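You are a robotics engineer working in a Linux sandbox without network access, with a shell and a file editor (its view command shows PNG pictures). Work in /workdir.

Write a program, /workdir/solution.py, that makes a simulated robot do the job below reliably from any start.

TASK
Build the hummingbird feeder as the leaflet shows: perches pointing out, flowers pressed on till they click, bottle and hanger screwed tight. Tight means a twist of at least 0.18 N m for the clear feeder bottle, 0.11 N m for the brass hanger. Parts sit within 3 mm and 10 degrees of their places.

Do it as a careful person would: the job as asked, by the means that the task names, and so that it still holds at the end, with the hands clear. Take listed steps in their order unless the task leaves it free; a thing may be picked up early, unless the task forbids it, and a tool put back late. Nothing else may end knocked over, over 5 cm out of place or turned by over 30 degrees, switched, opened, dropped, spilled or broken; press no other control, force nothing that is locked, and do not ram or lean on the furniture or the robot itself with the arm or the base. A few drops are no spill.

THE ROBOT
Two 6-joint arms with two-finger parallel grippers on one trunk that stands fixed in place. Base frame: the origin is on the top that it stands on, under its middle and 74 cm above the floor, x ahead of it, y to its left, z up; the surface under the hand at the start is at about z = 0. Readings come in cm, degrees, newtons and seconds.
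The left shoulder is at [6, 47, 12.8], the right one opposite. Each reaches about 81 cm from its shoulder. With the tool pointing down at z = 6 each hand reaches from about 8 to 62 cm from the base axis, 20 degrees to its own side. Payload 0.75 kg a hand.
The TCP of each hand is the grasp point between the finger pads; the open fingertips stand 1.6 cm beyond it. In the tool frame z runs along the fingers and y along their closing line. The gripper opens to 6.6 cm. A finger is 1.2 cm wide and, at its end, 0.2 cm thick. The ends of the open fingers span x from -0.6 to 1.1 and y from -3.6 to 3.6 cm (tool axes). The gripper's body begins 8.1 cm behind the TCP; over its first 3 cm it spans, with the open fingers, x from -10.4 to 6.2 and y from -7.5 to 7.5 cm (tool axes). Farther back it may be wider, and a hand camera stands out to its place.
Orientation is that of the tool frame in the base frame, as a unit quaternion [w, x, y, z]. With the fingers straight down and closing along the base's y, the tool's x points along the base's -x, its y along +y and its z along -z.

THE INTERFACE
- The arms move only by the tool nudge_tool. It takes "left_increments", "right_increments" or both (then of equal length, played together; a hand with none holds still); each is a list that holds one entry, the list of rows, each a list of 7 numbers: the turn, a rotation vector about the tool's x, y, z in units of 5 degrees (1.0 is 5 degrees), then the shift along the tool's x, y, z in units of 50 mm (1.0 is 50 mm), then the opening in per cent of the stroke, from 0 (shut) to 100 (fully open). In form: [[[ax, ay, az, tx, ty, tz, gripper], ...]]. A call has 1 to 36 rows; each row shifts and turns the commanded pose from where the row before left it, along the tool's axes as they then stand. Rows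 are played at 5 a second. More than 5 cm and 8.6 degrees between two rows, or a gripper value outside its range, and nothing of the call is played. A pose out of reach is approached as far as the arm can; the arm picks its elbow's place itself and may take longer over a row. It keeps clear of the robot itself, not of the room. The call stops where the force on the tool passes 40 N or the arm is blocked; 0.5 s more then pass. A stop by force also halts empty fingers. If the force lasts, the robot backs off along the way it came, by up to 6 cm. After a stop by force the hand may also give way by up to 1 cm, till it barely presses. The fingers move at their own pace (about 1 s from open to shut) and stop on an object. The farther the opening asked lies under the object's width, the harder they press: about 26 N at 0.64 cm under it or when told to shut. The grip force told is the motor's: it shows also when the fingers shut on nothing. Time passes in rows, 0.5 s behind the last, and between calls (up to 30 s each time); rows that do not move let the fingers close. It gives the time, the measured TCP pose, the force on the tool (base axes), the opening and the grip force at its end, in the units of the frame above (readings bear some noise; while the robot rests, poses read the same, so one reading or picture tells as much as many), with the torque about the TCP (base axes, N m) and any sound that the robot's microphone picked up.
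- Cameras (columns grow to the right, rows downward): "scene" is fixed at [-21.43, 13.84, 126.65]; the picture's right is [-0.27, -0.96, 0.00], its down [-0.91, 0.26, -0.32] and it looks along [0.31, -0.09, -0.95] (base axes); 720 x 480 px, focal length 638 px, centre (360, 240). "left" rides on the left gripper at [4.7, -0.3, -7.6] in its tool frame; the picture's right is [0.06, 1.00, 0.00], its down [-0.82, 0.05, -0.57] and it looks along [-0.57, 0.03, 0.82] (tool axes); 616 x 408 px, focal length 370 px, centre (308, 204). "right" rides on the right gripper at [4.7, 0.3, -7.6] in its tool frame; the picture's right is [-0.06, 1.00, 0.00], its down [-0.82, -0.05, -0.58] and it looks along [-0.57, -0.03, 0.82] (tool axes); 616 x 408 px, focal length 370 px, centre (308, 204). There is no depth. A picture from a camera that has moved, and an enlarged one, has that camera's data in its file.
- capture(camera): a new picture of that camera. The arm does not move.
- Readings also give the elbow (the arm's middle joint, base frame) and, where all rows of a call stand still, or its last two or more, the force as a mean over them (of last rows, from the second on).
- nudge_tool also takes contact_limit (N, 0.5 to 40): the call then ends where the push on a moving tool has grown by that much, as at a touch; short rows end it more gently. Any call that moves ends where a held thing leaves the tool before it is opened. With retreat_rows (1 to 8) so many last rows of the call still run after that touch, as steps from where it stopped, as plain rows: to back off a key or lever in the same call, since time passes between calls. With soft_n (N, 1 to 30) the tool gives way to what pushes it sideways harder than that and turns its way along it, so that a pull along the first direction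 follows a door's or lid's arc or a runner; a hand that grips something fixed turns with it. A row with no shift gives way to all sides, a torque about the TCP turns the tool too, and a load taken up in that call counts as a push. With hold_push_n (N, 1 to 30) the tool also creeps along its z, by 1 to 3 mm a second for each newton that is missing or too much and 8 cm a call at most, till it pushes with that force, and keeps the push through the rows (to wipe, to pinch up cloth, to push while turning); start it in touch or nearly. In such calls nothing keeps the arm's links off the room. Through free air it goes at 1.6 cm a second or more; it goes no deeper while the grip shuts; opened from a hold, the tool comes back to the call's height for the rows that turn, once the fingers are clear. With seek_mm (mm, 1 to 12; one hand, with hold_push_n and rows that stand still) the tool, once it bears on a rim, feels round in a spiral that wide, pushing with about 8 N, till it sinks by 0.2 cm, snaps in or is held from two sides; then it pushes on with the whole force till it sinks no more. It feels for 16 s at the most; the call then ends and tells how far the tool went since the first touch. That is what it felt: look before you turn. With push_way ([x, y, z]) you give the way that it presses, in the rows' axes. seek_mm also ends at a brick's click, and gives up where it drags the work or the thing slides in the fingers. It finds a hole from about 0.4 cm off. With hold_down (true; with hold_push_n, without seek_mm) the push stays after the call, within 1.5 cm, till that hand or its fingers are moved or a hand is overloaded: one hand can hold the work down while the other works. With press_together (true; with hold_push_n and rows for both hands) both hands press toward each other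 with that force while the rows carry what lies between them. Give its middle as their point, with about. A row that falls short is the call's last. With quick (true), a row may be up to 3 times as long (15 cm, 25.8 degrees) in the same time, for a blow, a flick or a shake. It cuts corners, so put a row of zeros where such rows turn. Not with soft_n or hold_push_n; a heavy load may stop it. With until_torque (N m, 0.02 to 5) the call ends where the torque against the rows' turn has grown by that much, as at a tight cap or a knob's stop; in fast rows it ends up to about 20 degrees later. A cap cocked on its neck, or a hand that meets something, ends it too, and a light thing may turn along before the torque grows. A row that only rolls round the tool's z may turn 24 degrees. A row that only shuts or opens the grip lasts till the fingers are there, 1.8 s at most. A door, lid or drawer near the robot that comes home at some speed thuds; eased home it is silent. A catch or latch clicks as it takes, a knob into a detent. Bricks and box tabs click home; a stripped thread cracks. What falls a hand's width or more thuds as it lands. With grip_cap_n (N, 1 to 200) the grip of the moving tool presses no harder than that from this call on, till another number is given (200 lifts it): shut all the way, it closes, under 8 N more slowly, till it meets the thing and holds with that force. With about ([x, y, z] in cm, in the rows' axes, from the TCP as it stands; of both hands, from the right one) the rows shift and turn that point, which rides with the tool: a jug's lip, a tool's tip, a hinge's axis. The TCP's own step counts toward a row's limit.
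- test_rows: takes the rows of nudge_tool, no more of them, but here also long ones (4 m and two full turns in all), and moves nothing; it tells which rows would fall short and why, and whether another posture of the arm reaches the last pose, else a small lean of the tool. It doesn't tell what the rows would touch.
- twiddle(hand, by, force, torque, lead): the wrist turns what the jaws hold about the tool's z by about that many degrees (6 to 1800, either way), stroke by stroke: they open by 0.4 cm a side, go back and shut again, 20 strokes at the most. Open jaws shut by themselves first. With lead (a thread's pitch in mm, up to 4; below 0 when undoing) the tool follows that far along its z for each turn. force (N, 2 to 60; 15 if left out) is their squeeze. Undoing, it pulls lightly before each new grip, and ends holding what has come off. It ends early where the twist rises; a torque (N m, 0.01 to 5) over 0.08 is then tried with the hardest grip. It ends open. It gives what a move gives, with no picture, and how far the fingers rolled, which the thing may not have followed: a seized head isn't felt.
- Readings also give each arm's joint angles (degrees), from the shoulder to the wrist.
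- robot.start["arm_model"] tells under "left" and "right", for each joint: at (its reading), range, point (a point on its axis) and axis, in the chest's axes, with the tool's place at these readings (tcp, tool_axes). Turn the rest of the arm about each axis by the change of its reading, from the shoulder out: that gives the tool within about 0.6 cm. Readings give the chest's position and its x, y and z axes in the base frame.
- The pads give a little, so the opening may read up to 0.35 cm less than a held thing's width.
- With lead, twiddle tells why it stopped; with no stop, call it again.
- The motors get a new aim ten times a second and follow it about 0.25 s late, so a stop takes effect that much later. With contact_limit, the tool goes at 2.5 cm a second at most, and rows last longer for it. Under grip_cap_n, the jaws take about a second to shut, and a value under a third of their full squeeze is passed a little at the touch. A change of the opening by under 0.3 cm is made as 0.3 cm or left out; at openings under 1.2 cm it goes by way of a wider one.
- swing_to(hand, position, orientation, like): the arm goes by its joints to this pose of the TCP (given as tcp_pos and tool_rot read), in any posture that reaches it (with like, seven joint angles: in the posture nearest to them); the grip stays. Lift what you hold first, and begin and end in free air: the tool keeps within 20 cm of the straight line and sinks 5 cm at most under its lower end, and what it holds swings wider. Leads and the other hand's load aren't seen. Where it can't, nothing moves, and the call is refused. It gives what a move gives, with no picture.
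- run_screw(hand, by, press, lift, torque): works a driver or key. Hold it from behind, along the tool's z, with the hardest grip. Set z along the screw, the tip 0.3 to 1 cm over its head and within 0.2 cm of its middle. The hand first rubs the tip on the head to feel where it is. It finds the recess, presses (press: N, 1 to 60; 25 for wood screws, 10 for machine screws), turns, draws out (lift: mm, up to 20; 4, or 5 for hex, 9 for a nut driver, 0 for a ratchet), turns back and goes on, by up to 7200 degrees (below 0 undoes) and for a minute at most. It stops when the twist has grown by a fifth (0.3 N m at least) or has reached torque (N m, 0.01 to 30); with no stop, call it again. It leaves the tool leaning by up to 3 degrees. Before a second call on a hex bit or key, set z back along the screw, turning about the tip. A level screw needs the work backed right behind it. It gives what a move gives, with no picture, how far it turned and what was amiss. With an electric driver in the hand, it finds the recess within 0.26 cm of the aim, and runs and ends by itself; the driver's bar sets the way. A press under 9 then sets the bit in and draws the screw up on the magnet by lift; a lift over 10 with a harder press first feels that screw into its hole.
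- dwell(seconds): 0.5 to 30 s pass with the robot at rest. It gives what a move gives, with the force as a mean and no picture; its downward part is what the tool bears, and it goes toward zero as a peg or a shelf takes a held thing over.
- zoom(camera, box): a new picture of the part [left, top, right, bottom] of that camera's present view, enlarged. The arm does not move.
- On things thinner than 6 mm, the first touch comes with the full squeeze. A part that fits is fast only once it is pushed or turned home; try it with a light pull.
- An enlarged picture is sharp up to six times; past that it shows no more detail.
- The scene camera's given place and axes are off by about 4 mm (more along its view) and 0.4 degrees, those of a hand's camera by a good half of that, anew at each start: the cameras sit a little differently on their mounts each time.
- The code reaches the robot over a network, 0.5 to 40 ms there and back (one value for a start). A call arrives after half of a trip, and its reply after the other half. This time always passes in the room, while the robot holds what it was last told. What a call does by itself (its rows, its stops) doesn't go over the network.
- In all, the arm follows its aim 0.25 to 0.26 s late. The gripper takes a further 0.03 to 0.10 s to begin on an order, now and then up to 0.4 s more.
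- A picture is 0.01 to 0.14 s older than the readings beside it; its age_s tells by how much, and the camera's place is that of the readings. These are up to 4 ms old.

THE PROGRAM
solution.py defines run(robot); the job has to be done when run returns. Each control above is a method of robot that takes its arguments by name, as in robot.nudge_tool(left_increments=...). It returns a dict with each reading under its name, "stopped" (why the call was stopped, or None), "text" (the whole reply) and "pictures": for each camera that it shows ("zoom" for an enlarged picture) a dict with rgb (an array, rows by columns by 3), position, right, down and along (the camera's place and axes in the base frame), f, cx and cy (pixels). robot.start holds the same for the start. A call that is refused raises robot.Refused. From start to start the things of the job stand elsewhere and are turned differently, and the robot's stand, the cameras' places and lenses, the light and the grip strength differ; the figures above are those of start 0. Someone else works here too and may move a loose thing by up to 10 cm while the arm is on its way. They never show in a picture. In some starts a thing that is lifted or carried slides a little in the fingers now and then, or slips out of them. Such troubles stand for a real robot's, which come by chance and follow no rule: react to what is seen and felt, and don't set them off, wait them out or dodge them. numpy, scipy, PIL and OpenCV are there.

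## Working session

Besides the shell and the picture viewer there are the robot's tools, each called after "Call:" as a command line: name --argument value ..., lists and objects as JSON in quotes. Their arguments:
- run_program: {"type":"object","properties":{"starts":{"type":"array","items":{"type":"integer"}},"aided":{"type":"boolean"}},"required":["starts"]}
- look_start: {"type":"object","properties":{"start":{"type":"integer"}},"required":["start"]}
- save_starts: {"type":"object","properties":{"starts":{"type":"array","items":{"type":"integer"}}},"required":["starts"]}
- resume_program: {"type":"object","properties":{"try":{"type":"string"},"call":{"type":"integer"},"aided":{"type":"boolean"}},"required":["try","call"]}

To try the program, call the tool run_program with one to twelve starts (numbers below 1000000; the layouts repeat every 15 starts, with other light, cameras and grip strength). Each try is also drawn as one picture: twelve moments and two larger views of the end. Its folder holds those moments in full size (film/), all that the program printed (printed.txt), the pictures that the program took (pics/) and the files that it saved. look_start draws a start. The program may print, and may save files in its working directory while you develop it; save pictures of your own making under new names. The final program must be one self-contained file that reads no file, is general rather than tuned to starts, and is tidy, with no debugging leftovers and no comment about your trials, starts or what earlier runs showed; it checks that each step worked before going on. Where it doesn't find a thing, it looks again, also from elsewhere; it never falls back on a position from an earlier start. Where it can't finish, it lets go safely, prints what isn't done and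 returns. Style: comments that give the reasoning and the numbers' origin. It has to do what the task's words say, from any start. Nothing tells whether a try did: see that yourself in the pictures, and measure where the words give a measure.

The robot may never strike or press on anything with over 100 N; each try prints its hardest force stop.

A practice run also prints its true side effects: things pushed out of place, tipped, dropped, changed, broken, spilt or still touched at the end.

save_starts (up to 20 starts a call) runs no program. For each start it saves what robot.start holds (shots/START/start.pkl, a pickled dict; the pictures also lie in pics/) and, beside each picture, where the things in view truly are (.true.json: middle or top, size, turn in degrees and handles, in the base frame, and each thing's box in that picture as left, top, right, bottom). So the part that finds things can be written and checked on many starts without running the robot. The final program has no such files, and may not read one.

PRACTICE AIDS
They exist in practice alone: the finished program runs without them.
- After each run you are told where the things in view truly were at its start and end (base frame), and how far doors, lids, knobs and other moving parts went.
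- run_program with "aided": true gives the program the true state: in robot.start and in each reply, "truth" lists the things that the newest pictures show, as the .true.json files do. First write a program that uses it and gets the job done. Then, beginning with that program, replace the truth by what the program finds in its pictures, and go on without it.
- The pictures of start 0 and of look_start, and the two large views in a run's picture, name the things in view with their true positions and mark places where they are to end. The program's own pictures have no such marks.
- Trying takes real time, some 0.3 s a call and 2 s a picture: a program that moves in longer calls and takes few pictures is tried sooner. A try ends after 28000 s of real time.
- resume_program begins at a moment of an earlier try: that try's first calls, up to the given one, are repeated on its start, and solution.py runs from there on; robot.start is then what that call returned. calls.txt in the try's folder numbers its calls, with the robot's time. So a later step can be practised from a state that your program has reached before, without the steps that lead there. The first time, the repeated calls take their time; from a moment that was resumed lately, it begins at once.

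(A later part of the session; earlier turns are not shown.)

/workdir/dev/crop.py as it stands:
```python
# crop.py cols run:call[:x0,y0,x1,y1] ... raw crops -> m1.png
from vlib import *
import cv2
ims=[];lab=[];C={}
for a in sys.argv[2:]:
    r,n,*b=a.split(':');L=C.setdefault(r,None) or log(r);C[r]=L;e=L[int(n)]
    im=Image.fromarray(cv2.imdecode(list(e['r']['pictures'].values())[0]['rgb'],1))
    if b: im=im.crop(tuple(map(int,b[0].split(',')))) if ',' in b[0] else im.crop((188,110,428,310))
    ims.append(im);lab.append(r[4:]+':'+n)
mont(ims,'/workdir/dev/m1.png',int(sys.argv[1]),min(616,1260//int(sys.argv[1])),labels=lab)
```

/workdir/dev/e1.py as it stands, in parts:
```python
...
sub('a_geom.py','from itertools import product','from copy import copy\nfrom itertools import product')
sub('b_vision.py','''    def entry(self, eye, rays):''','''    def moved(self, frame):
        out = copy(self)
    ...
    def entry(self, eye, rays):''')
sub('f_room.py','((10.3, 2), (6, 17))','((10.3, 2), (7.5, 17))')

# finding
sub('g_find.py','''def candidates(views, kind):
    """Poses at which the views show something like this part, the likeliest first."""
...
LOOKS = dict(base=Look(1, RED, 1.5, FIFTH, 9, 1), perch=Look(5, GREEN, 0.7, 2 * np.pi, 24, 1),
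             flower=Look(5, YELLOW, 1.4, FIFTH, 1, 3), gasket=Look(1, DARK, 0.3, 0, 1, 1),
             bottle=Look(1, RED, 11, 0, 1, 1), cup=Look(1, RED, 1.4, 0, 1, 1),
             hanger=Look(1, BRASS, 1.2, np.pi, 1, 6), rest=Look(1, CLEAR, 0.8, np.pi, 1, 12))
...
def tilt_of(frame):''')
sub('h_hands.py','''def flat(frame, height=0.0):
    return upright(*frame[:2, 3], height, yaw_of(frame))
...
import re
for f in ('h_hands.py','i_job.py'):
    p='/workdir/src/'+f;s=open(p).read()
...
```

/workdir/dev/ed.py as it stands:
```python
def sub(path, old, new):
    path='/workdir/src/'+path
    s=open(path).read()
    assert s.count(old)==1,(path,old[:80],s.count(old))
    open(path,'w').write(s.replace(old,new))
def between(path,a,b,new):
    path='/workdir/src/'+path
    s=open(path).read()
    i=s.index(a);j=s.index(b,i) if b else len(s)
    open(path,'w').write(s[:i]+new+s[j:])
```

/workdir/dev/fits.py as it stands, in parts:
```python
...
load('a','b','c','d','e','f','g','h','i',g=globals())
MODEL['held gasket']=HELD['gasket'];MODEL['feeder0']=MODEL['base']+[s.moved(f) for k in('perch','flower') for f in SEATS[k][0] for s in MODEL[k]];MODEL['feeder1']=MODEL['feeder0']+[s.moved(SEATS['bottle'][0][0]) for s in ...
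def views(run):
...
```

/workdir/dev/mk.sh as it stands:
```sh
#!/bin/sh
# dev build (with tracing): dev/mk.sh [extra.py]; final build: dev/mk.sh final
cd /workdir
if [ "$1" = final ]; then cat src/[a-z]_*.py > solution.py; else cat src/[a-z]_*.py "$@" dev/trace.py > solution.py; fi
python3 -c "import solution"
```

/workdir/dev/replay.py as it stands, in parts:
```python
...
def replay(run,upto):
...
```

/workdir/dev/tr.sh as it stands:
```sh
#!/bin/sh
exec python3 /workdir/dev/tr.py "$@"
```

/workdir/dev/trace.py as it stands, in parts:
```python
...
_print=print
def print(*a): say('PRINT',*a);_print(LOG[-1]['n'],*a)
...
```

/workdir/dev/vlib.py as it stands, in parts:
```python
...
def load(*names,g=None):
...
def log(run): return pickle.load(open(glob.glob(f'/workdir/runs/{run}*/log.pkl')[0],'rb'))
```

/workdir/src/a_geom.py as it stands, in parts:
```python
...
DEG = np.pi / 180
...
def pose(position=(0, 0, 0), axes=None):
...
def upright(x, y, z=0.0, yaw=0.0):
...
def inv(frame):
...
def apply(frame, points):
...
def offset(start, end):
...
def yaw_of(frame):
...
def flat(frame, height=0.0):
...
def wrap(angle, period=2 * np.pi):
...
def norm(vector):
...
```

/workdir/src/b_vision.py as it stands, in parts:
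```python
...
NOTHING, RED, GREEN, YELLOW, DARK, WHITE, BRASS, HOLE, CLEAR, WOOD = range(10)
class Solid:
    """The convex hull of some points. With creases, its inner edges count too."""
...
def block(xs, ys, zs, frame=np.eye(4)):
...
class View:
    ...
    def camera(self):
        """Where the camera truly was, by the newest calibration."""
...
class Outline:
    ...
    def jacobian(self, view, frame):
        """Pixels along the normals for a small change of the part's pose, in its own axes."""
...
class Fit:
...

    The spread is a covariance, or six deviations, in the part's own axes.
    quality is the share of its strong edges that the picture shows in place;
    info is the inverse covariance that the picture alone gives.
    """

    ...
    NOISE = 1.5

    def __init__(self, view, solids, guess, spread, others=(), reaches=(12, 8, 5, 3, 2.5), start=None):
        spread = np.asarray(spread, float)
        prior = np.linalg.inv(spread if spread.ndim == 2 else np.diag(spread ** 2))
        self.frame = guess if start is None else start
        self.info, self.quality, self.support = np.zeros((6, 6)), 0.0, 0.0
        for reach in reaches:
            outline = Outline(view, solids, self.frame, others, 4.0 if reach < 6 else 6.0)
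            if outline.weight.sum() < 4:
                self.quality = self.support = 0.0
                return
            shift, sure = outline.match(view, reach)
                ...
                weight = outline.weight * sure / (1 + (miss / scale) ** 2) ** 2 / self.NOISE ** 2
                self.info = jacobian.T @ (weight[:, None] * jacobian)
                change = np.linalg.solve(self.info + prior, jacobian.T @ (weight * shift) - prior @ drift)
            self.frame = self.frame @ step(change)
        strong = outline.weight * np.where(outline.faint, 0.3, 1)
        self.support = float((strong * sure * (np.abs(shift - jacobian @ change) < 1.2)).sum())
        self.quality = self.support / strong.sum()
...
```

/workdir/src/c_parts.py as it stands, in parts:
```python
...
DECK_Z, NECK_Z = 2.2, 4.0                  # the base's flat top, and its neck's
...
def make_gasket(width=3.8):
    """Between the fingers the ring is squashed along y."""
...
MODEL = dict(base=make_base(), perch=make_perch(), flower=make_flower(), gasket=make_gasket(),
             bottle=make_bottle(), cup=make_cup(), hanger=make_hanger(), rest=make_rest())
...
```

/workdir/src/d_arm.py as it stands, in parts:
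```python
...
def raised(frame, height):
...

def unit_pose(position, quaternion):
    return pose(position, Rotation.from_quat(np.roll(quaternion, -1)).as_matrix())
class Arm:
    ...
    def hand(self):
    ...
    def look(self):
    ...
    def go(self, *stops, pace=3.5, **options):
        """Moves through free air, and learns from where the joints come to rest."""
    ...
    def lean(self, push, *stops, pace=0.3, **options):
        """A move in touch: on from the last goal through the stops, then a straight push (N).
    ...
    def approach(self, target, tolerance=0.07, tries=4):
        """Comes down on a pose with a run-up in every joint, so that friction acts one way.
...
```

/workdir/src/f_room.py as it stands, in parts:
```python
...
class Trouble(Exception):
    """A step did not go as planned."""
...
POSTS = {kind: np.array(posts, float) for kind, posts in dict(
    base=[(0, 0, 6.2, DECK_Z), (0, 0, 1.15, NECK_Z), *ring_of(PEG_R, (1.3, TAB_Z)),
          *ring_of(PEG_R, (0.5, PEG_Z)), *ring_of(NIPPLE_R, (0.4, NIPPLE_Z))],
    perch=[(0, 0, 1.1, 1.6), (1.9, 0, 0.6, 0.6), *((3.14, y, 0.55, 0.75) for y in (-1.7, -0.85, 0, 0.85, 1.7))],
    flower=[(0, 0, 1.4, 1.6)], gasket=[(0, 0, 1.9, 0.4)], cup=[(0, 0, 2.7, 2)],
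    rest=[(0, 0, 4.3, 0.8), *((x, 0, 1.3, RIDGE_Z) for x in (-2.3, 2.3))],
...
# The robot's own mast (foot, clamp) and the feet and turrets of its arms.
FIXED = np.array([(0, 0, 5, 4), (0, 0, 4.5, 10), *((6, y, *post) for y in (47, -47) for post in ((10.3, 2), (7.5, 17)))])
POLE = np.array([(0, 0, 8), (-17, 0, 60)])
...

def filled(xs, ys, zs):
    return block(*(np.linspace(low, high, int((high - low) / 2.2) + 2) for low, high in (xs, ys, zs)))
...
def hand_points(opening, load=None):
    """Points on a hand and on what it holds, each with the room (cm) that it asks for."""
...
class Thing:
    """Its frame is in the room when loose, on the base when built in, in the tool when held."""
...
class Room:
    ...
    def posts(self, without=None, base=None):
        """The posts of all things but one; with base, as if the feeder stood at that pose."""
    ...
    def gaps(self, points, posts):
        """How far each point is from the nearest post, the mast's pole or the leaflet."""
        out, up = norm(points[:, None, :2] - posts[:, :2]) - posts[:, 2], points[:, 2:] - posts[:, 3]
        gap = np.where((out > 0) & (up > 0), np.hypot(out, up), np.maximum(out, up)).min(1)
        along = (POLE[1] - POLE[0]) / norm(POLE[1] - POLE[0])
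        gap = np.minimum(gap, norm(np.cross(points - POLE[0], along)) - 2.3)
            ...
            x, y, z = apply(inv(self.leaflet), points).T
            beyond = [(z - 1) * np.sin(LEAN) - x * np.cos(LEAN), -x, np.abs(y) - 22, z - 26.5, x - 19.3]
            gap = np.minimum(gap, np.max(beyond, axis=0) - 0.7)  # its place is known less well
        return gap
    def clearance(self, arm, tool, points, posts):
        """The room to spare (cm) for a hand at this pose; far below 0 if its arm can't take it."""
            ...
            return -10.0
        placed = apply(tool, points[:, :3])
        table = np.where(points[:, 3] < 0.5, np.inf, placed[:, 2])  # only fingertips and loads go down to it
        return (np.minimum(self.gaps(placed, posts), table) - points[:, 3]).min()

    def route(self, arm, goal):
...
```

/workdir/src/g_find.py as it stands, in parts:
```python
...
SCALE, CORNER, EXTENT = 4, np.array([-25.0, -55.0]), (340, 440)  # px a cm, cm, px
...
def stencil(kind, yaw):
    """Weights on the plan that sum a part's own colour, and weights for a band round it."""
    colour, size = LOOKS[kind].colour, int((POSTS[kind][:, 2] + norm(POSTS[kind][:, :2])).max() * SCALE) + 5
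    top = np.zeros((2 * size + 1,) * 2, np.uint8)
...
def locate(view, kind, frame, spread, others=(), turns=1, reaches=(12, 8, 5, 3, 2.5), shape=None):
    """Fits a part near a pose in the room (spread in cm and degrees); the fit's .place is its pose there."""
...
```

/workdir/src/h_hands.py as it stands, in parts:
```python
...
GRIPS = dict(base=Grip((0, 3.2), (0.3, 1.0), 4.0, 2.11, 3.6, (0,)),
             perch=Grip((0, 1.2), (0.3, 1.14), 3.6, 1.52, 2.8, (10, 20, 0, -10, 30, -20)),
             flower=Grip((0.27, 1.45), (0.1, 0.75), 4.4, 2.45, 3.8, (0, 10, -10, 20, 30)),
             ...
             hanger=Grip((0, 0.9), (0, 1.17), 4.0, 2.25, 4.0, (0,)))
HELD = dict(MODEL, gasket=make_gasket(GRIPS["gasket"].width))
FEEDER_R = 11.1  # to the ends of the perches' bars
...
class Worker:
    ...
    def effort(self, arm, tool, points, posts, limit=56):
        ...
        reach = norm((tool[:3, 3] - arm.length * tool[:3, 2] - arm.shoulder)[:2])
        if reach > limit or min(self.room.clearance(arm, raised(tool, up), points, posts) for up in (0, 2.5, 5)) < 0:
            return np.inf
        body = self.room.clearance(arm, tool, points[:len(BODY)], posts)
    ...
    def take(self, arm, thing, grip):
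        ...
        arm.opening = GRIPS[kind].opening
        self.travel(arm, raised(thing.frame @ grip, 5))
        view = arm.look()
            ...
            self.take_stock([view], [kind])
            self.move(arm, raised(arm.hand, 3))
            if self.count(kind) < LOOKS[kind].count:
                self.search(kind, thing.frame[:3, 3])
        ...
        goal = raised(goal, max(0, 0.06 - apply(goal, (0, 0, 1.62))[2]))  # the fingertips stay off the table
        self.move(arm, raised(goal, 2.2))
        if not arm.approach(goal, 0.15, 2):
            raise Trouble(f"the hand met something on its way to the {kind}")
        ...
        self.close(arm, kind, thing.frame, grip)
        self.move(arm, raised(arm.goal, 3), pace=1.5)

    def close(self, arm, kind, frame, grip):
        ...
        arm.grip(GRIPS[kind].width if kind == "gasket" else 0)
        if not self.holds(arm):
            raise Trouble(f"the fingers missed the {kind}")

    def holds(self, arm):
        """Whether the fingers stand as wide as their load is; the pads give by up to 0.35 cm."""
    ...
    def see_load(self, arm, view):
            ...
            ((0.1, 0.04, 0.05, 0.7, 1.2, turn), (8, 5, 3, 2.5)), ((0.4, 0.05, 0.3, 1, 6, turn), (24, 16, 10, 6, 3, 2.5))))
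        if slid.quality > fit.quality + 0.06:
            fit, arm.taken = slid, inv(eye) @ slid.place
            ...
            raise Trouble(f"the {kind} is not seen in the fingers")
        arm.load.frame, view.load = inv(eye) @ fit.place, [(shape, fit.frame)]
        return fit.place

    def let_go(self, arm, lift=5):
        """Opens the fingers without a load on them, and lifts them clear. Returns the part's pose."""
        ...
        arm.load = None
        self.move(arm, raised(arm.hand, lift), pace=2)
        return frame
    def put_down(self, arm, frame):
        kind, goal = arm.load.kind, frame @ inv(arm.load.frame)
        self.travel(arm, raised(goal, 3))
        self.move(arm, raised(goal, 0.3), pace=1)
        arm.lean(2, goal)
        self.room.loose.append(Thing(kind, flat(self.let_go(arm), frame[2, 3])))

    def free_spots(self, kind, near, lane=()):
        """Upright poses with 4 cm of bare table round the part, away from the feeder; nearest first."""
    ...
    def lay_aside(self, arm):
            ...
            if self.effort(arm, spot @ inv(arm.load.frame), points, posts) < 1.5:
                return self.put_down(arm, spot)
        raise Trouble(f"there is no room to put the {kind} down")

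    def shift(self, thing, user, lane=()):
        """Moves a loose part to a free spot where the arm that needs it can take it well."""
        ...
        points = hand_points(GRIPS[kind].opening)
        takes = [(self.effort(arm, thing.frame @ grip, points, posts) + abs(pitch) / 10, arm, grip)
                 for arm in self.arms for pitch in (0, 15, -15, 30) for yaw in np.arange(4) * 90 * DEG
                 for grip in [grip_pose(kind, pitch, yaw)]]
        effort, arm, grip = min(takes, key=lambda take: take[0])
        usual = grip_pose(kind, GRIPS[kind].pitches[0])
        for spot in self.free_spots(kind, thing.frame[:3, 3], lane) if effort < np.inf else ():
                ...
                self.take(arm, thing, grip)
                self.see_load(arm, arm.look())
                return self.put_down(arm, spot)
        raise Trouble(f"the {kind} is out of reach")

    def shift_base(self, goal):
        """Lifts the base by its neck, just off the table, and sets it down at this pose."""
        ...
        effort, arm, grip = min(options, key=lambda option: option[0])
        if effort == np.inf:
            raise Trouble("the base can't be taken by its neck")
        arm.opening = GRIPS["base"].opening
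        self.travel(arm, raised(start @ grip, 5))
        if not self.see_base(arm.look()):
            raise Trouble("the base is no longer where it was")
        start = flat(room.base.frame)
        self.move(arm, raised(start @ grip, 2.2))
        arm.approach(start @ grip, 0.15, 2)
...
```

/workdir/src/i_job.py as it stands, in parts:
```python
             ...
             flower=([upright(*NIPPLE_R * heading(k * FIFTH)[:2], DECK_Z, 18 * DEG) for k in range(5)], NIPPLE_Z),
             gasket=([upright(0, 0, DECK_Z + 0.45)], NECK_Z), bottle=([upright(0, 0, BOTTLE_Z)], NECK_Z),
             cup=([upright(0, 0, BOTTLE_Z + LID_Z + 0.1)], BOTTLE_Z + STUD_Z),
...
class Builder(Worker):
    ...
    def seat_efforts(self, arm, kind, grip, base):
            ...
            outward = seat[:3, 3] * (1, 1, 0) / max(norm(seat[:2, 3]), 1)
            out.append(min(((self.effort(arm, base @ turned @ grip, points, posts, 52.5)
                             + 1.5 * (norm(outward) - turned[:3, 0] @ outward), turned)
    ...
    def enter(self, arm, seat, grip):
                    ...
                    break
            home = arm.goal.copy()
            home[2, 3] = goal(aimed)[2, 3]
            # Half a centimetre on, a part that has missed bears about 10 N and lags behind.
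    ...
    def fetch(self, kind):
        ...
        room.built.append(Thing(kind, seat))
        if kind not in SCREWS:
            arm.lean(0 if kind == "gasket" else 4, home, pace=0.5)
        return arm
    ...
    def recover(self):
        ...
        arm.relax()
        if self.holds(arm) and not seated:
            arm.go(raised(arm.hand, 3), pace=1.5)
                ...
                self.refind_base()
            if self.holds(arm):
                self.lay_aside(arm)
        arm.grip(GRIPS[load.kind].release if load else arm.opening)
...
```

View /workdir/dev/m1.png

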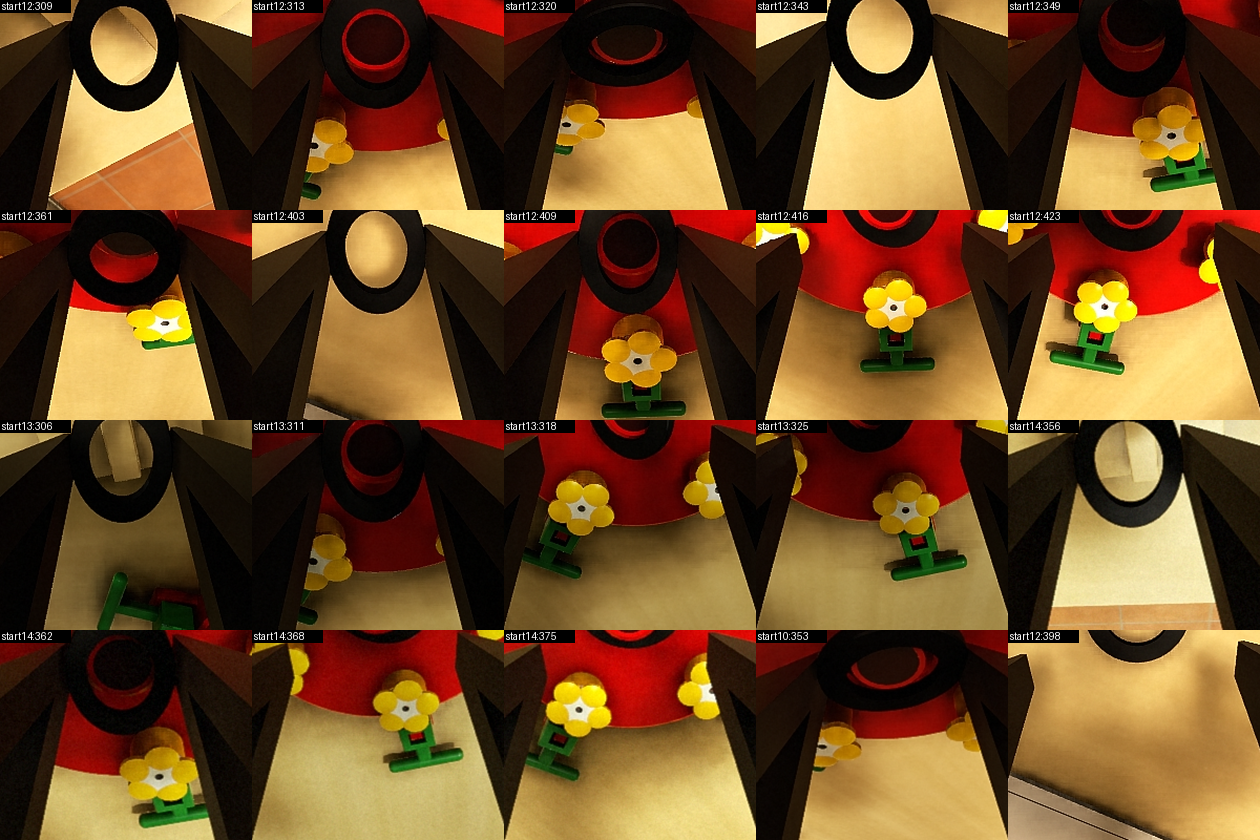

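```bash
cd /workdir/dev; python crop.py 6 026_start12:{416,423}:228,30,388,170 026_start13:{318,325}:228,30,388,170 026_start14:{368,375}:228,30,388,170; cd ..; dev/tr.sh 026_start2 280 345 'gasket|grip|lean|miss' | cut -c1-100;  dev/tr.sh 026_start10 353 395 'gasket|grip|lean|miss' | cut -c1-100 | tail -8
```

```text
282 miss .08
283 lean 0 p[25.3 5.1 5. ] e[-0.1 0.1 0.5] F[0.7 -1.9 4.4] w2.44
284 lean 4 p[25.3 5. 4.6] e[-0. -0.7 1.3] F[0.21 -0.53 9.68] w2.44
285 lean 10 p[25.3 5. 4.6] e[-0. -0.7 1.1] F[1.64 -2.62 14.43] w2.44
286 lean 15 p[25.3 5. 4.5] e[-0. -0.1 0.4] F[0.41 -0.83 17.61] w2.44
288 grip 3.8 w 3.84 .0
295 grip 0 w 2.44 31.7
299 miss .14
301 miss .01
302 lean 0 p[21. 0.9 4.6] e[-1.2 -0.4 -0.2] F[0.7 -1.5 4. ] w2.44
303 lean 4 p[21.1 0.9 4.3] e[-0.7 -0.6 0.7] F[-0.09 0.16 10.45] w2.44
304 lean 10 p[21.1 0.9 4.3] e[-1. -0.4 0.6] F[1.09 -2.89 13.81] w2.44
305 lean 15 p[21.1 0.9 4.2] e[-0.9 -0. -0.2] F[1.61 -2.22 15.91] w2.44
307 grip 3.8 w 3.84 .1
314 grip 0 w 2.1 31.9
318 grip 3.6 w 3.6 .1
320 ADD gasket cpu 41
320 TAKE gasket right [4.06 -11.8 ] pitch 0
323 fit gasket q.92 [-.3 -.4 -.4 0 . 0 ]
326 grip 2.6 w 2.55 3.2
328 fit held gasket q.84 [-.4 0 2.6 0 1.6 0 ]
330 fit held gasket q.74 [0 0 .1 0 .5 0 ]
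330 miss .27
335 fit held gasket q.65 [. 0 0 0 .3 0 ]
335 miss .11
337 fit held gasket q.71 [0 0 0 .1 .2 0 ]
337 miss .05
338 lean 0 p[19.6 -2.5 4.9] e[-0.1 1.1 3.5] F[0. 1.6 6.7] w2.55
339 lean 4 p[19.6 -2.8 4.2] e[0. -1. -3.1] F[-0.24 0.26 4.87] w3.42
340 lean 0 p[19.6 -2.7 3.8] e[0.5 -0.6 0.9] F[-1.62 -4.04 8.01] w3.51
342 grip 4.3 w 4.31 .1
344 fit gasket q.87 [.2 -.9 -4.3 0 .1 0 ]
381 miss .26
386 fit held gasket q.54 [-.8 0 -.7 .2 7.8 0 ]
386 miss .40
390 fit held gasket q.58 [.6 .1 2.1 -.3 6.7 0 ]
390 miss .19
394 fit held gasket q.58 [.9 -.1 .2 -.2 1.2 0 ]
394 miss .10
395 lean 0 p[21.9 -0.8 4.9] e[0.6 1.7 3.6] F[0.4 1.7 8.9] w2.73
```

View /workdir/dev/m1.png

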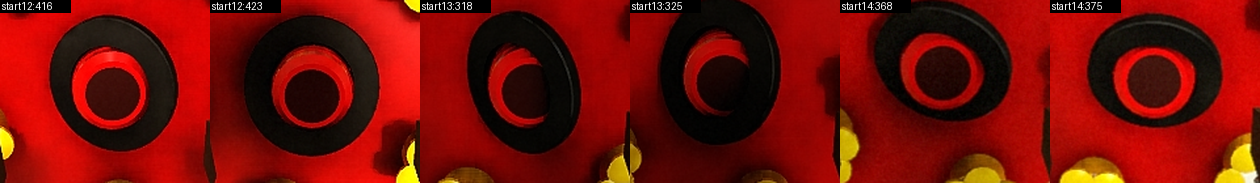

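```bash
cd /workdir/dev; cat > t4.py <<'EOF'
from fits import *
for run,ns in (('026_start12',(309,343,389,403)),('026_start14',(356,)),('026_start2',(328,)),('026_start13',(306,))):
    L,get=views(run)
    for n in ns:
        v,e=get(n);g=[f for f in e['fits'] if f[0]=='held gasket'][0][3];o=[]
        for w,l in product((2.5,2.7,2.9,3.1),(3.8,4.0,4.2)):
            sh=[Solid(s.points*(l/3.8,1,1),DARK) for s in make_gasket(w)]
            f=locate(v,'gasket',v.camera@g,(.15,.04,.05,.7,1.2,.01),reaches=(12,8,5,3,2.5),shape=sh)
            o.append((f.quality,w,l,offset(g,f.frame)*[10,10,10,57,57,57]))
        print(run,n,v.arm.width,*['| q%.2f w%.1f l%.1f %s'%(*x[:3],x[3][[0,2,4]].round(1)) for x in sorted(o,key=lambda x:-x[0])[:2]])
EOF
python t4.py
```

```text
026_start12 309 2.68 | q0.82 w2.7 l3.8 [ 0.8  0.5 -0.2] | q0.75 w2.7 l4.0 [1.4 0.1 0.5]
026_start12 343 2.65 | q0.74 w2.9 l3.8 [-0.3 -0.2 -0. ] | q0.71 w2.9 l4.0 [ 0.4 -0.5  1. ]
026_start12 389 2.63 | q0.98 w2.7 l3.8 [0.9 0.7 0.7] | q0.80 w2.9 l3.8 [ 0.6 -0.1  0.1]
026_start12 403 2.5 | q0.83 w2.7 l3.8 [ 1.5 -0.2  0.3] | q0.63 w2.7 l4.0 [ 2.  -0.5  1.4]
026_start14 356 2.67 | q0.80 w2.7 l3.8 [ 0.4  0.6 -0.6] | q0.66 w2.7 l4.0 [1.  0.1 0.2]
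026_start2 328 2.55 | q0.89 w2.7 l3.8 [ 0.7  0.4 -0.6] | q0.78 w2.7 l4.0 [ 1.3 -0.   0.4]
026_start13 306 2.52 | q0.71 w2.5 l3.8 [-0.7  0.1  0.1] | q0.59 w2.5 l4.0 [-0.3 -0.2  0.9]
```

```bash
cd /workdir/dev; cat > e2.py <<'EOF'
from ed import *
sub('f_room.py','((10.3, 2), (7.5, 17))','((10.3, 2), (6, 17))')
sub('f_room.py','''        placed = apply(tool, points[:, :3])
''','''        placed = apply(tool, points[:, :3])
        # The robot keeps a hand off this band round its arm's turret (mapped with test_rows).
        out, up = norm(placed[:, :2] - arm.shoulder[:2]) - 11.6, np.abs(placed[:, 2] - 6.65) - 1.8
''')
sub('f_room.py','''        return (np.minimum(self.gaps(placed, posts), table) - points[:, 3]).min()''','''        return (np.min([self.gaps(placed, posts), beyond(out, up), table], axis=0) - points[:, 3]).min()''')
sub('f_room.py','''        out, up = norm(points[:, None, :2] - posts[:, :2]) - posts[:, 2], points[:, 2:] - posts[:, 3]
        gap = np.where((out > 0) & (up > 0), np.hypot(out, up), np.maximum(out, up)).min(1)
''','''        gap = beyond(norm(points[:, None, :2] - posts[:, :2]) - posts[:, 2], points[:, 2:] - posts[:, 3]).min(1)
''')
sub('f_room.py','''            beyond = [(z - 1)''','''            faces = [(z - 1)''')
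sub('f_room.py','np.max(beyond, axis=0)','np.max(faces, axis=0)')
sub('f_room.py','def filled(','''def beyond(out, up):
    """The distance from a cylinder, given that from its side and that from its end."""
    return np.where((out > 0) & (up > 0), np.hypot(out, up), np.maximum(out, up))


def filled(''')
sub('d_arm.py','def unit_pose(','''def backed(tool, distance):
    return tool @ pose((0, 0, -distance))


def unit_pose(''')
sub('h_hands.py','''        if reach > limit or min(self.room.clearance(arm, raised(tool, up), points, posts) for up in (0, 2.5, 5)) < 0:
''','''        way = (tool, raised(tool, 2), backed(tool, 3), backed(tool, 5))
        if reach > limit or any(self.room.clearance(arm, one, points, posts) < 0 for one in way):
''')
sub('h_hands.py','self.travel(arm, raised(thing.frame @ grip, 5))','self.travel(arm, backed(thing.frame @ grip, 5))')
sub('h_hands.py','''            self.move(arm, raised(arm.hand, 3))
''','''            self.move(arm, backed(arm.hand, 3))
''')
sub('h_hands.py','''        self.move(arm, raised(goal, 2.2))
        if not arm.approach(goal, 0.15, 2):''','''        self.move(arm, backed(raised(goal, 1.2), 1))
        if not arm.approach(goal, 0.15, 2):''')
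sub('h_hands.py','''        self.move(arm, raised(arm.goal, 3), pace=1.5)
''','''        self.move(arm, backed(arm.goal, 3), pace=1.5)
''')
sub('h_hands.py','''        if not self.holds(arm):
            raise Trouble(f"the fingers missed''','''        if not self.holds(arm, anyhow=True):
            raise Trouble(f"the fingers missed''')
between('h_hands.py','    def holds(','        if slid.quality','''    def holds(self, arm, anyhow=False):
        """Whether the fingers stand as wide as their load is; the pads give by up to 0.35 cm."""
        if arm.load is None or arm.width < 0.25:
            return False
        if arm.load.kind == "gasket":
            return arm.reply[arm.side + "_grasp_force"] > 1
        return anyhow or abs(arm.width - GRIPS[arm.load.kind].width) < 0.35

    def see_load(self, arm, view):
        """Finds how the held part sits in the fingers, and whether it has slid there."""
        kind, eye = arm.load.kind, view.camera @ inv(arm.mount)
        turn, view.load = 1.5 if LOOKS[kind].period else 0.01, []
        fit = max((locate(view, kind, eye @ arm.taken, (0.1, 0.04, 0.05, 0.7, 1.2, turn), reaches=(8, 5, 3, 2.5), shape=shape)
                   for shape in (SQUASHED if kind == "gasket" else [MODEL[kind]])), key=lambda fit: fit.quality)
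        slid = locate(view, kind, eye @ arm.taken, (0.4, 0.05, 0.3, 1, 6, turn), reaches=(24, 16, 10, 6, 3, 2.5), shape=fit.solids)
''')
sub('h_hands.py','[(shape, fit.frame)]','[(fit.solids, fit.frame)]')
sub('b_vision.py','''        self.frame = guess if start is None else start
        self.info, self.quality, self.support = np.zeros((6, 6)), 0.0, 0.0
''','''        self.solids, self.frame, self.quality = solids, guess, 0.0
''')
sub('b_vision.py',', 2.5), start=None):',', 2.5)):')
sub('b_vision.py','''                self.quality = self.support = 0.0
''','')
sub('b_vision.py','''                self.info = jacobian.T @ (weight[:, None] * jacobian)
                change = np.linalg.solve(self.info + prior,''','''                info = jacobian.T @ (weight[:, None] * jacobian) + prior
                change = np.linalg.solve(info,''')
between('b_vision.py','        self.support = float(',None,'''        self.quality = (strong * sure * (np.abs(shift - jacobian @ change) < 1.2)).sum() / strong.sum()
        self.covariance = np.linalg.inv(info)
''')
sub('b_vision.py','''    quality is the share of its strong edges that the picture shows in place;
    info is the inverse covariance that the picture alone gives.
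''','''    quality is the share of its strong edges that the picture shows in place.
''')
sub('b_vision.py','''        spread = np.asarray(spread, float)
        prior = np.linalg.inv(spread if spread.ndim == 2 else np.diag(spread ** 2))
''','''        prior = np.diag(spread ** -2.0)
''')
sub('b_vision.py','The spread is a covariance, or six deviations,','The spread is six deviations,')
sub('h_hands.py','HELD = dict(MODEL, gasket=make_gasket(GRIPS["gasket"].width))','SQUASHED = [make_gasket(width) for width in (2.5, 2.6, 2.7, 2.8, 2.9)]')
sub('h_hands.py','self.move(arm, raised(arm.hand, lift), pace=2)','self.move(arm, backed(arm.hand, 5), pace=2)')
sub('h_hands.py','def let_go(self, arm, lift=5):','def let_go(self, arm):')
sub('h_hands.py','''        self.travel(arm, raised(goal, 3))
''','''        self.travel(arm, backed(goal, 3))
''')
sub('h_hands.py','''        self.room.loose.append(Thing(kind, flat(self.let_go(arm), frame[2, 3])))
''','''        self.room.loose.append(Thing(kind, flat(self.let_go(arm))))
        self.take_stock([arm.look()], [kind])
''')
between('h_hands.py','        takes = [(self.effort(arm, thing.frame @ grip','        effort, arm, grip = min(takes','''        # Near a turret the hand has to lean far out, even if the jaws then meet the part askew.
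        square = dict(perch=90, flower=72).get(kind, 15)
        takes = [(self.effort(arm, thing.frame @ grip, points, posts) + abs(pitch) / 10 + abs(wrap(yaw, square)) / 8, arm, grip)
                 for arm in self.arms for pitch in (0, 15, -15, 30, -30, 38, 45, -45) for yaw in range(0, 360, 18 if kind == "flower" else 15)
                 for grip in [grip_pose(kind, pitch, yaw * DEG)]]
''')
sub('h_hands.py','''                self.see_load(arm, arm.look())
                return self.put_down(arm, spot)''','''                return self.put_down(arm, spot)''')
sub('i_job.py','[upright(0, 0, DECK_Z + 0.45)]','[upright(0, 0, DECK_Z)]')
sub('i_job.py','''            home = arm.goal.copy()
''','''            if kind == "gasket":  # squashed, it would cock on the neck; let go, it springs round and drops on
                return None
            home = arm.goal.copy()
''')
sub('i_job.py','''        if kind not in SCREWS:
            arm.lean(0 if kind == "gasket" else 4, home, pace=0.5)''','''        if kind in ("perch", "flower", "cup"):
            arm.lean(4, home, pace=0.5)''')
sub('i_job.py','if self.holds(arm) and not seated','if self.holds(arm, anyhow=True) and not seated')
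sub('i_job.py','''            if self.holds(arm):
                self.lay_aside''','''            if self.holds(arm, anyhow=True):
                self.lay_aside''')
sub('i_job.py','''        if self.holds(arm):
            arm.go(''','''        if self.holds(arm, anyhow=True):
            arm.go(''')
EOF
python e2.py; sed -i "s/HELD\['gasket'\]/SQUASHED[2]/" fits.py
cat > xg.py <<'EOF'

def build(s):
    s.get_bearings();s.prepare(PARTS[2:]);R=s.room;out=[];seat=SEATS['gasket'][0][0]
    def z(A):
        t=[t for t in A.robot.capture(camera=A.side)['truth'] if t['name']=='black gasket'];return t[0]['middle'][2] if t else -1
    for k in range(9):
        SEATS['gasket']=([seat],NECK_Z+(0,-.15,-.3)[k%3])
        try:
            A=None
            while A is None: A=s.fetch('gasket')
            s.let_go(A);seen=s.see_seated(A.look(),R.built[-1]);h=z(A);out.append('%.1f%s'%(h,'' if seen is None else '+'))
            R.built.pop();g=grip_pose('gasket',0);F=A.hand@inv(g);F=upright(*R.base.frame[:2,3],max(h-.2,2.55),yaw_of(F))
            s.move(A,raised(F@g,2));A.approach(F@g,.1,2);s.close(A,'gasket',F,g);s.move(A,raised(A.goal,4),pace=1)
            if not s.holds(A): out.append('stuck');break
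            s.lay_aside(A)
        except Trouble as e: out.append(str(e)[-25:]);R.built=[];s.recover()
    _print(out)
Builder.build=build
EOF
cd ..; dev/mk.sh dev/xg.py
```

```text
(no output)
```

Call:
run_program --starts '[13,28]' --aided true

```text
start 13: the program ran to its end; ended at 215 s after 116 calls; force stops 0; side effects: none; picture: runs/028_start13/film.png
truly, at the start (base frame, cm): feeder base middle [14.4, 5.9, 2.0], turned -89.0 degrees; green perch middle [27.1, 17.0, 0.8], turned -89.0 degrees; green perch middle [26.8, 34.3, 0.8], turned -72.0 degrees; clear feeder bottle middle [18.3, -7.9, 7.1], turned -91.0 degrees
truly, at the end (base frame, cm): feeder base middle [20.3, 1.8, 2.0], turned -89.0 degrees; green perch middle [16.9, 20.7, 0.8], turned -99.0 degrees; green perch middle [17.4, 29.2, 0.8], turned -107.0 degrees; green perch middle [18.1, 35.8, 0.8], turned -83.0 degrees; green perch middle [27.1, 17.0, 0.8], turned -89.0 degrees; green perch middle [26.8, 34.3, 0.8], turned -72.0 degrees; yellow flower middle [2.3, 10.1, 0.8], turned -122.0 degrees; yellow flower middle [3.4, 33.6, 0.8], turned -108.0 degrees; yellow flower middle [7.6, 26.5, 0.8], turned -82.0 degrees; clear feeder bottle middle [22.2, -16.0, 7.1], turned -91.0 degrees
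['he gasket is out of reach', 'he gasket is out of reach', 'he gasket is out of reach', 'he gasket is out of reach', 'he gasket is out of reach', 'he gasket is out of reach', 'he gasket is out of reach', 'he gasket is out of reach', 'he gasket is out of reach']
116 Not built in: 5 x perch, 5 x flower, 1 x gasket, 1 x bottle, 1 x cup, 1 x hanger.

start 28: the program ran to its end; ended at 215 s after 117 calls; force stops 0; side effects: none; picture: runs/028_start28/film.png
truly, at the start (base frame, cm): feeder base middle [14.4, 5.9, 2.0], turned -89.0 degrees; green perch middle [27.1, 17.0, 0.8], turned -89.0 degrees; green perch middle [26.8, 34.3, 0.8], turned -72.0 degrees; red ant guard cup middle [13.9, -26.6, 1.0], turned -78.0 degrees; clear feeder bottle middle [18.3, -7.9, 7.1], turned -91.0 degrees; brass hanger middle [-1.9, -24.4, 2.1], turned -129.0 degrees; leaflet middle [45.4, 3.5, 13.3], turned -100.0 degrees
truly, at the end (base frame, cm): feeder base middle [20.3, 0.4, 2.0], turned -90.0 degrees; green perch middle [16.9, 20.7, 0.8], turned -99.0 degrees; green perch middle [17.4, 29.2, 0.8], turned -107.0 degrees; green perch middle [18.1, 35.8, 0.8], turned -83.0 degrees; green perch middle [27.1, 17.0, 0.8], turned -89.0 degrees; green perch middle [26.8, 34.3, 0.8], turned -72.0 degrees; red ant guard cup middle [13.9, -26.6, 1.0], turned -78.0 degrees; yellow flower middle [2.3, 10.1, 0.8], turned -122.0 degrees; yellow flower middle [3.4, 33.6, 0.8], turned -108.0 degrees; yellow flower middle [7.6, 26.5, 0.8], turned -82.0 degrees; clear feeder bottle middle [24.1, -16.1, 7.1], turned -91.0 degrees; brass hanger middle [-1.9, -24.4, 2.1], turned -129.0 degrees
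['he gasket is out of reach', 'he gasket is out of reach', 'he gasket is out of reach', 'he gasket is out of reach', 'he gasket is out of reach', 'he gasket is out of reach', 'he gasket is out of reach', 'he gasket is out of reach', 'he gasket is out of reach']
117 Not built in: 5 x perch, 5 x flower, 1 x gasket, 1 x bottle, 1 x cup, 1 x hanger.
```

```bash
cd /workdir; dev/tr.sh 028_start13 0 116 'find g|fit rest|SHIFT|TAKE' | head; cd dev; python - <<'EOF'
from replay import *
B=replay('028_start13',85);R=B.room
print(B.arms[0].robot.n,R.rest and R.rest.frame[:3,3],R.rest and yaw_of(R.rest.frame)/DEG,[(t.kind,t.frame[:3,3]) for t in R.loose if t.kind in PARTS[2:]])
t=[t for t in R.loose if t.kind=='gasket'][0];A=B.arms[1];P=hand_points(5.4);po=R.posts(t)
for p in (0,10,-10,30):
    print(p,[ '%.1f'%min(R.clearance(A,x,P,po) for x in (T,raised(T,2),backed(T,3),backed(T,5))) for f in turns_of('gasket',t.frame) for T in [f@grip_pose('gasket',p)]])
EOF
```

```text
28 find gasket (8.2 -7.9 up)
28 fit rest q.84 [.1 0 -.2 0 0 11.1]
45 find gasket (8.0 -8.3 up)
45 fit rest q.92 [.5 -.4 -.3 0 0 1.4]
45 SHIFT bottle
45 TAKE bottle right [18.21 -7.96] pitch 0
58 SHIFT BASE [24.58 -67.79 0 . 0 . ] [2.88 1.74]
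70 SHIFT gasket
75 SHIFT gasket
80 SHIFT gasketTraceback (most recent call last):
  File "<stdin>", line 2, in <module>
  File "/workdir/dev/replay.py", line 17, in replay
    try: B.build()
         ~~~~~~~^^
  File "/workdir/src/i_job.py", line 279, in build
    any(self.attempt(self.prepare, PARTS[:2] if kind == "perch" else PARTS[2:]) for _ in range(3))
    ~~~^^^^^^^^^^^^^^^^^^^^^^^^^^^^^^^^^^^^^^^^^^^^^^^^^^^^^^^^^^^^^^^^^^^^^^^^^^^^^^^^^^^^^^^^^^^
  File "/workdir/src/i_job.py", line 279, in <genexpr>
    any(self.attempt(self.prepare, PARTS[:2] if kind == "perch" else PARTS[2:]) for _ in range(3))
        ~~~~~~~~~~~~^^^^^^^^^^^^^^^^^^^^^^^^^^^^^^^^^^^^^^^^^^^^^^^^^^^^^^^^^^^
  File "/workdir/src/i_job.py", line 263, in attempt
    action(*arguments)
    ~~~~~~^^^^^^^^^^^^
  File "/workdir/src/i_job.py", line 256, in prepare
    self.make_room(self.nearest(np.mean(places or [self.room.base.frame[:3, 3]], axis=0)))
    ~~~~~~~~~~~~~~^^^^^^^^^^^^^^^^^^^^^^^^^^^^^^^^^^^^^^^^^^^^^^^^^^^^^^^^^^^^^^^^^^^^^^^^
  File "/workdir/src/h_hands.py", line 375, in make_room
    self.shift_base(upright(*spot, yaw_of(here)))
    ~~~~~~~~~~~~~~~^^^^^^^^^^^^^^^^^^^^^^^^^^^^^^
  File "/workdir/src/h_hands.py", line 331, in shift_base
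    self.travel(arm, raised(start @ grip, 5))
    ~~~~~~~~~~~^^^^^^^^^^^^^^^^^^^^^^^^^^^^^^
  File "/workdir/src/h_hands.py", line 54, in travel
    self.move(arm, *stops)
    ~~~~~~~~~^^^^^^^^^^^^^
  File "/workdir/src/h_hands.py", line 44, in move
    if not arm.go(*stops, **options):
           ~~~~~~^^^^^^^^^^^^^^^^^^^
  File "/workdir/src/d_arm.py", line 161, in go
    if not self.play(aims, **options):
           ~~~~~~~~~^^^^^^^^^^^^^^^^^
  File "/workdir/src/d_arm.py", line 130, in play
    self.read(self.robot.nudge_tool(**{self.side + "_increments": [rows[first:first + 36]]}, **options))
              ~~~~~~~~~~~~~~~~~~~~~^^^^^^^^^^^^^^^^^^^^^^^^^^^^^^^^^^^^^^^^^^^^^^^^^^^^^^^^^^^^^^^^^^^^
  File "/workdir/dev/replay.py", line 11, in f
    s.n+=1;e=s.L[s.n];assert e['call']==name,(s.n,name)
                             ^^^^^^^^^^^^^^^
AssertionError: (47, 'nudge_tool')
```

```bash
cd /workdir/dev; python - <<'EOF'
from replay import *
def build(s): s.get_bearings();s.prepare(PARTS[2:])
Builder.build=build
B=replay('028_start13',85);R=B.room
print(R.rest.frame[:3,3],yaw_of(R.rest.frame)/DEG,R.base.frame[:2,3],[(t.kind,t.frame[:3,3]) for t in R.loose if t.kind in PARTS[2:]])
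t=[t for t in R.loose if t.kind=='gasket'][0];A=B.arms[1];P=hand_points(5.4);po=R.posts(t)
for p in (0,10,-10,30):
    print(p,[ '%.1f'%min(R.clearance(A,x,P,po) for x in (T,raised(T,2),backed(T,3),backed(T,5))) for f in turns_of('gasket',t.frame) for T in [f@grip_pose('gasket',p)]])
EOF
```

```text
[ 8.08 -8.32  0.  ] 8.900900777877686 [20.73  1.57] [('gasket', array([ 8.03, -8.28,  1.8 ])), ('cup', array([ 13.82, -26.45,   0.  ])), ('hanger', array([ -2.02, -24.44,   0.  ])), ('bottle', array([ 22.1 , -16.17,   0.  ]))]
0 ['0.6', '0.4', '-0.1', '-0.4', '-1.1', '-1.0', '0.6', '0.4', '-0.1', '-10.0', '-0.4', '0.1']
10 ['0.5', '0.5', '-0.3', '-0.5', '-1.7', '-2.9', '-0.3', '-0.3', '-0.2', '-10.0', '-0.5', '0.0']
-10 ['-0.2', '-0.2', '-0.1', '-0.5', '-0.5', '0.2', '0.5', '0.5', '-0.2', '-10.0', '-1.4', '-1.4']
30 ['0.4', '0.4', '-0.8', '-2.4', '-3.1', '-3.1', '-2.7', '-1.0', '-0.1', '-10.0', '-0.6', '-3.2']
```

```bash
cd /workdir/dev; python - <<'EOF'
from replay import *
def build(s): s.get_bearings();s.prepare(PARTS[2:])
Builder.build=build
B=replay('028_start13',85);R=B.room
t=[t for t in R.loose if t.kind=='gasket'][0];A=B.arms[1];P=hand_points(5.4);po=R.posts(t)
S=B.free_spots('gasket',t.frame[:3,3]);print(len(S))
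print([(s[:2,3],[round(B.effort(A,x@grip_pose('gasket',0),P,po),1) for x in S[8*i:8*i+8:2]]) for i,s in enumerate(S[:24:8])])
T=S[0]@grip_pose('gasket',0);pl=apply(T,P[:,:3]);g=R.gaps(pl,po)-P[:,3];print(g.min(),pl[g.argmin()],P[g.argmin()],pl[(P[:,3]>=.5),2].min())
EOF
```

```text
160
[(array([ 12., -18.]), [inf, inf, np.float64(1.8), inf]), (array([ 24., -26.]), [inf, inf, inf, np.float64(2.3)]), (array([ 26., -26.]), [inf, inf, inf, np.float64(2.1)])]
-0.6793603249248982 [ 22.7  -17.    13.37] [-10.4   1.  -12.    0.9] 4.25
```

```bash
cd /workdir/dev; cat > e3.py <<'EOF'
from ed import *
between('h_hands.py','    def free_spots(','    def shift(','''    def free_spot(self, kind, near, uses, without=None, lane=()):
        """The handiest place near a point, for these (arm, grip), with 2.5 cm of bare table round the part."""
        points, posts = hand_points(GRIPS[kind].opening), self.room.posts(without)
        feeder = [(*point[:2], FEEDER_R, 3) for point in (self.room.base.frame[:3, 3], *lane)]
        spots = block(np.arange(4, 37, 2), np.arange(-36, 37, 2), [0.5])
        spots = spots[self.room.gaps(spots, np.vstack([self.room.posts(), feeder])) > radius_of(kind) + 2.5]
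        least, best = np.inf, None
        for spot, yaw in product(spots[np.argsort(norm(spots - near))], np.arange(8) * 45 * DEG):
            frame, cost = upright(*spot[:2], 0, yaw), 0.25 * norm((spot - near)[:2])
            for arm, grip in uses:
                cost += self.effort(arm, frame @ grip, points, posts) if cost < least else 0
            if cost < least:
                least, best = cost, frame
        if best is None:
            raise Trouble(f"there is no room to put the {kind} down")
        return best

    def lay_aside(self, arm):
        """Puts the held part down where it can be taken again."""
        self.put_down(arm, self.free_spot(arm.load.kind, arm.hand[:3, 3], [(arm, inv(arm.load.frame))]))

''')
between('h_hands.py','        usual = grip_pose(kind','    def shift_base','''        if effort == np.inf:
            raise Trouble(f"the {kind} is out of reach")
        uses = [(arm, grip), (user, grip_pose(kind, GRIPS[kind].pitches[0]))]
        spot = self.free_spot(kind, thing.frame[:3, 3], uses, thing, lane)
        self.take(arm, thing, grip)
        self.put_down(arm, spot)

''')
sub('f_room.py','def beyond(','''def radius_of(kind):
    return (norm(POSTS[kind][:, :2]) + POSTS[kind][:, 2]).max()


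def beyond(''')
sub('g_find.py','int((POSTS[kind][:, 2] + norm(POSTS[kind][:, :2])).max() * SCALE)','int(radius_of(kind) * SCALE)')
sub('i_job.py','''            out.append(min(((self.effort(arm, base @ turned @ grip, points, posts, 52.5)''','''            above = raised(base, 2 * (kind == "gasket"))  # that one is let go over the neck
            out.append(min(((self.effort(arm, above @ turned @ grip, points, posts, 52.5)''')
EOF
python e3.py; cd ..; dev/mk.sh dev/xg.py
```

```text
(no output)
```

Call:
run_program --starts '[13,28]' --aided true

```text
start 13: the program ran to its end; ended at 188 s after 89 calls; force stops 0; side effects: none; picture: runs/029_start13/film.png
truly, at the start (base frame, cm): feeder base middle [14.4, 5.9, 2.0], turned -89.0 degrees; green perch middle [27.1, 17.0, 0.8], turned -89.0 degrees; green perch middle [26.8, 34.3, 0.8], turned -72.0 degrees; clear feeder bottle middle [18.3, -7.9, 7.1], turned -91.0 degrees
truly, at the end (base frame, cm): feeder base middle [20.1, 1.8, 2.0], turned -90.0 degrees; green perch middle [27.1, 17.0, 0.8], turned -89.0 degrees; green perch middle [26.8, 34.3, 0.8], turned -72.0 degrees; black gasket middle [20.6, 1.6, 3.5], turned 168.0 degrees; red ant guard cup middle [13.9, -26.6, 1.0], turned -78.0 degrees; clear feeder bottle middle [20.1, -15.9, 7.1], turned -45.0 degrees; gasket rest middle [8.1, -8.1, 0.9], turned -81.0 degrees; leaflet middle [45.4, 3.5, 13.3], turned -100.0 degrees
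on.py", line 1656, in build
    s.let_go(A);seen=s.see_seated(A.look(),R.built[-1]);h=z(A);out.append('%.1f%s'%(h,'' if seen is None else '+'))
                                                          ~^^^
  File "solution.py", line 1650, in z
    t=[t for t in A.robot.capture(camera=A.side)['truth'] if t['name']=='black gasket'];return t[0]['middle'][2] if t else -1
                                                                                               ~~~~^^^^^^^^^^
KeyError: 'middle'

start 28: the program ran to its end; ended at 194 s after 92 calls; force stops 0; side effects: none; picture: runs/029_start28/film.png
truly, at the start (base frame, cm): feeder base middle [14.4, 5.9, 2.0], turned -89.0 degrees; green perch middle [27.1, 17.0, 0.8], turned -89.0 degrees; green perch middle [26.8, 34.3, 0.8], turned -72.0 degrees; red ant guard cup middle [13.9, -26.6, 1.0], turned -78.0 degrees; clear feeder bottle middle [18.3, -7.9, 7.1], turned -91.0 degrees; brass hanger middle [-1.9, -24.4, 2.1], turned -129.0 degrees; leaflet middle [45.4, 3.5, 13.3], turned -100.0 degrees
truly, at the end (base frame, cm): feeder base middle [20.3, 1.9, 2.0], turned -89.0 degrees; green perch middle [27.1, 17.0, 0.8], turned -89.0 degrees; green perch middle [26.8, 34.3, 0.8], turned -72.0 degrees; black gasket middle [20.8, 1.9, 2.4], turned 169.0 degrees; red ant guard cup middle [13.9, -26.6, 1.0], turned -78.0 degrees; clear feeder bottle middle [18.3, -15.8, 7.1], turned -46.0 degrees; brass hanger middle [-1.9, -24.4, 2.1], turned -129.0 degrees; gasket rest middle [8.1, -8.1, 0.9], turned -81.0 degrees; leaflet middle [45.4, 3.5, 13.3], turned -100.0 degrees
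on.py", line 1656, in build
    s.let_go(A);seen=s.see_seated(A.look(),R.built[-1]);h=z(A);out.append('%.1f%s'%(h,'' if seen is None else '+'))
                                                          ~^^^
  File "solution.py", line 1650, in z
    t=[t for t in A.robot.capture(camera=A.side)['truth'] if t['name']=='black gasket'];return t[0]['middle'][2] if t else -1
                                                                                               ~~~~^^^^^^^^^^
KeyError: 'middle'
```

```bash
cd /workdir/dev; python - <<'EOF'
from vlib import *
L=log('029_start13')
print([t for t in L[-1]['r']['truth'] if 'gasket' in t['name']][0])
for r in('029_start13','029_start28'):
  for e in log(r)[-14:]:
    t=[t for t in e['r'].get('truth',[]) if t['name']=='black gasket']
    if t and e['call']=='capture': print(e['n'],{k:v for k,v in t[0].items() if k!='name' and 'box' not in k})
EOF
cd ..; dev/tr.sh 029_start13 76 92 | cut -c1-100|tail -12; cd dev; python crop.py 4 029_start13:{84,88}:208,30,408,250 029_start28:{87,91}:208,30,408,250
```

```text
{'name': 'black gasket', 'centre': [20.6, 1.6, 3.5], 'size': [3.8, 3.8, 0.4], 'yaw': 168.0, 'tilt': 34, 'foot_top_z': [2.2, 4.7]}
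78 {'centre': [8.6, -8.1, 5.0], 'size': [3.8, 3.8, 0.4], 'yaw': -80.0, 'tilt': 0, 'foot_top_z': [4.8, 5.2]}
80 {'centre': [20.6, 1.7, 6.8], 'size': [3.8, 3.8, 0.4], 'yaw': 167.0, 'tilt': 1, 'foot_top_z': [6.6, 7.0]}
84 {'centre': [20.6, 1.7, 4.6], 'size': [3.8, 3.8, 0.4], 'yaw': 167.0, 'tilt': 1, 'foot_top_z': [4.4, 4.9]}
88 {'centre': [20.6, 1.6, 3.5], 'size': [3.8, 3.8, 0.4], 'yaw': 168.0, 'tilt': 34, 'foot_top_z': [2.2, 4.7]}
89 {'centre': [20.6, 1.6, 3.5], 'size': [3.8, 3.8, 0.4], 'yaw': 168.0, 'tilt': 34, 'foot_top_z': [2.2, 4.7]}
80 {'centre': [8.6, -8.1, 5.0], 'size': [3.8, 3.8, 0.4], 'yaw': -78.0, 'tilt': 0, 'foot_top_z': [4.8, 5.2]}
82 {'centre': [20.9, 1.9, 6.9], 'size': [3.8, 3.8, 0.4], 'yaw': 170.0, 'tilt': 1, 'foot_top_z': [6.7, 7.1]}
87 {'centre': [20.8, 1.8, 4.4], 'size': [3.8, 3.8, 0.4], 'yaw': 170.0, 'tilt': 0, 'foot_top_z': [4.2, 4.6]}
91 {'centre': [20.8, 1.9, 2.4], 'size': [3.8, 3.8, 0.4], 'yaw': 169.0, 'tilt': 0, 'foot_top_z': [2.2, 2.6]}
92 {'centre': [20.8, 1.9, 2.4], 'size': [3.8, 3.8, 0.4], 'yaw': 169.0, 'tilt': 0, 'foot_top_z': [2.2, 2.6]}
80 fit held gasket q.79 [.7 0 .4 -.1 -.7 0 ]
80 fit base q.98 [.1 -.4 .2 0 . -.1]
80 miss .07
83 approach x3 p[20.6 1.6 5.7] e[-0.5 0.1 0.1] F[0.8 1. 3.5] w2.48
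84 fit held gasket q.63 [.7 0 .4 -.1 -.6 0 ]
84 fit base q.94 [-.1 -.1 .4 .1 0 .2]
84 miss .01
86 grip 4.3 w 4.28 .0
88 fit base q.94 [.2 .7 0 0 .1 0 ]
88 fit gasket q.49 [.6 -.1 3.5 0 .1 0 ]
89 Traceback (most recent call last):
89 END cpu 41
```

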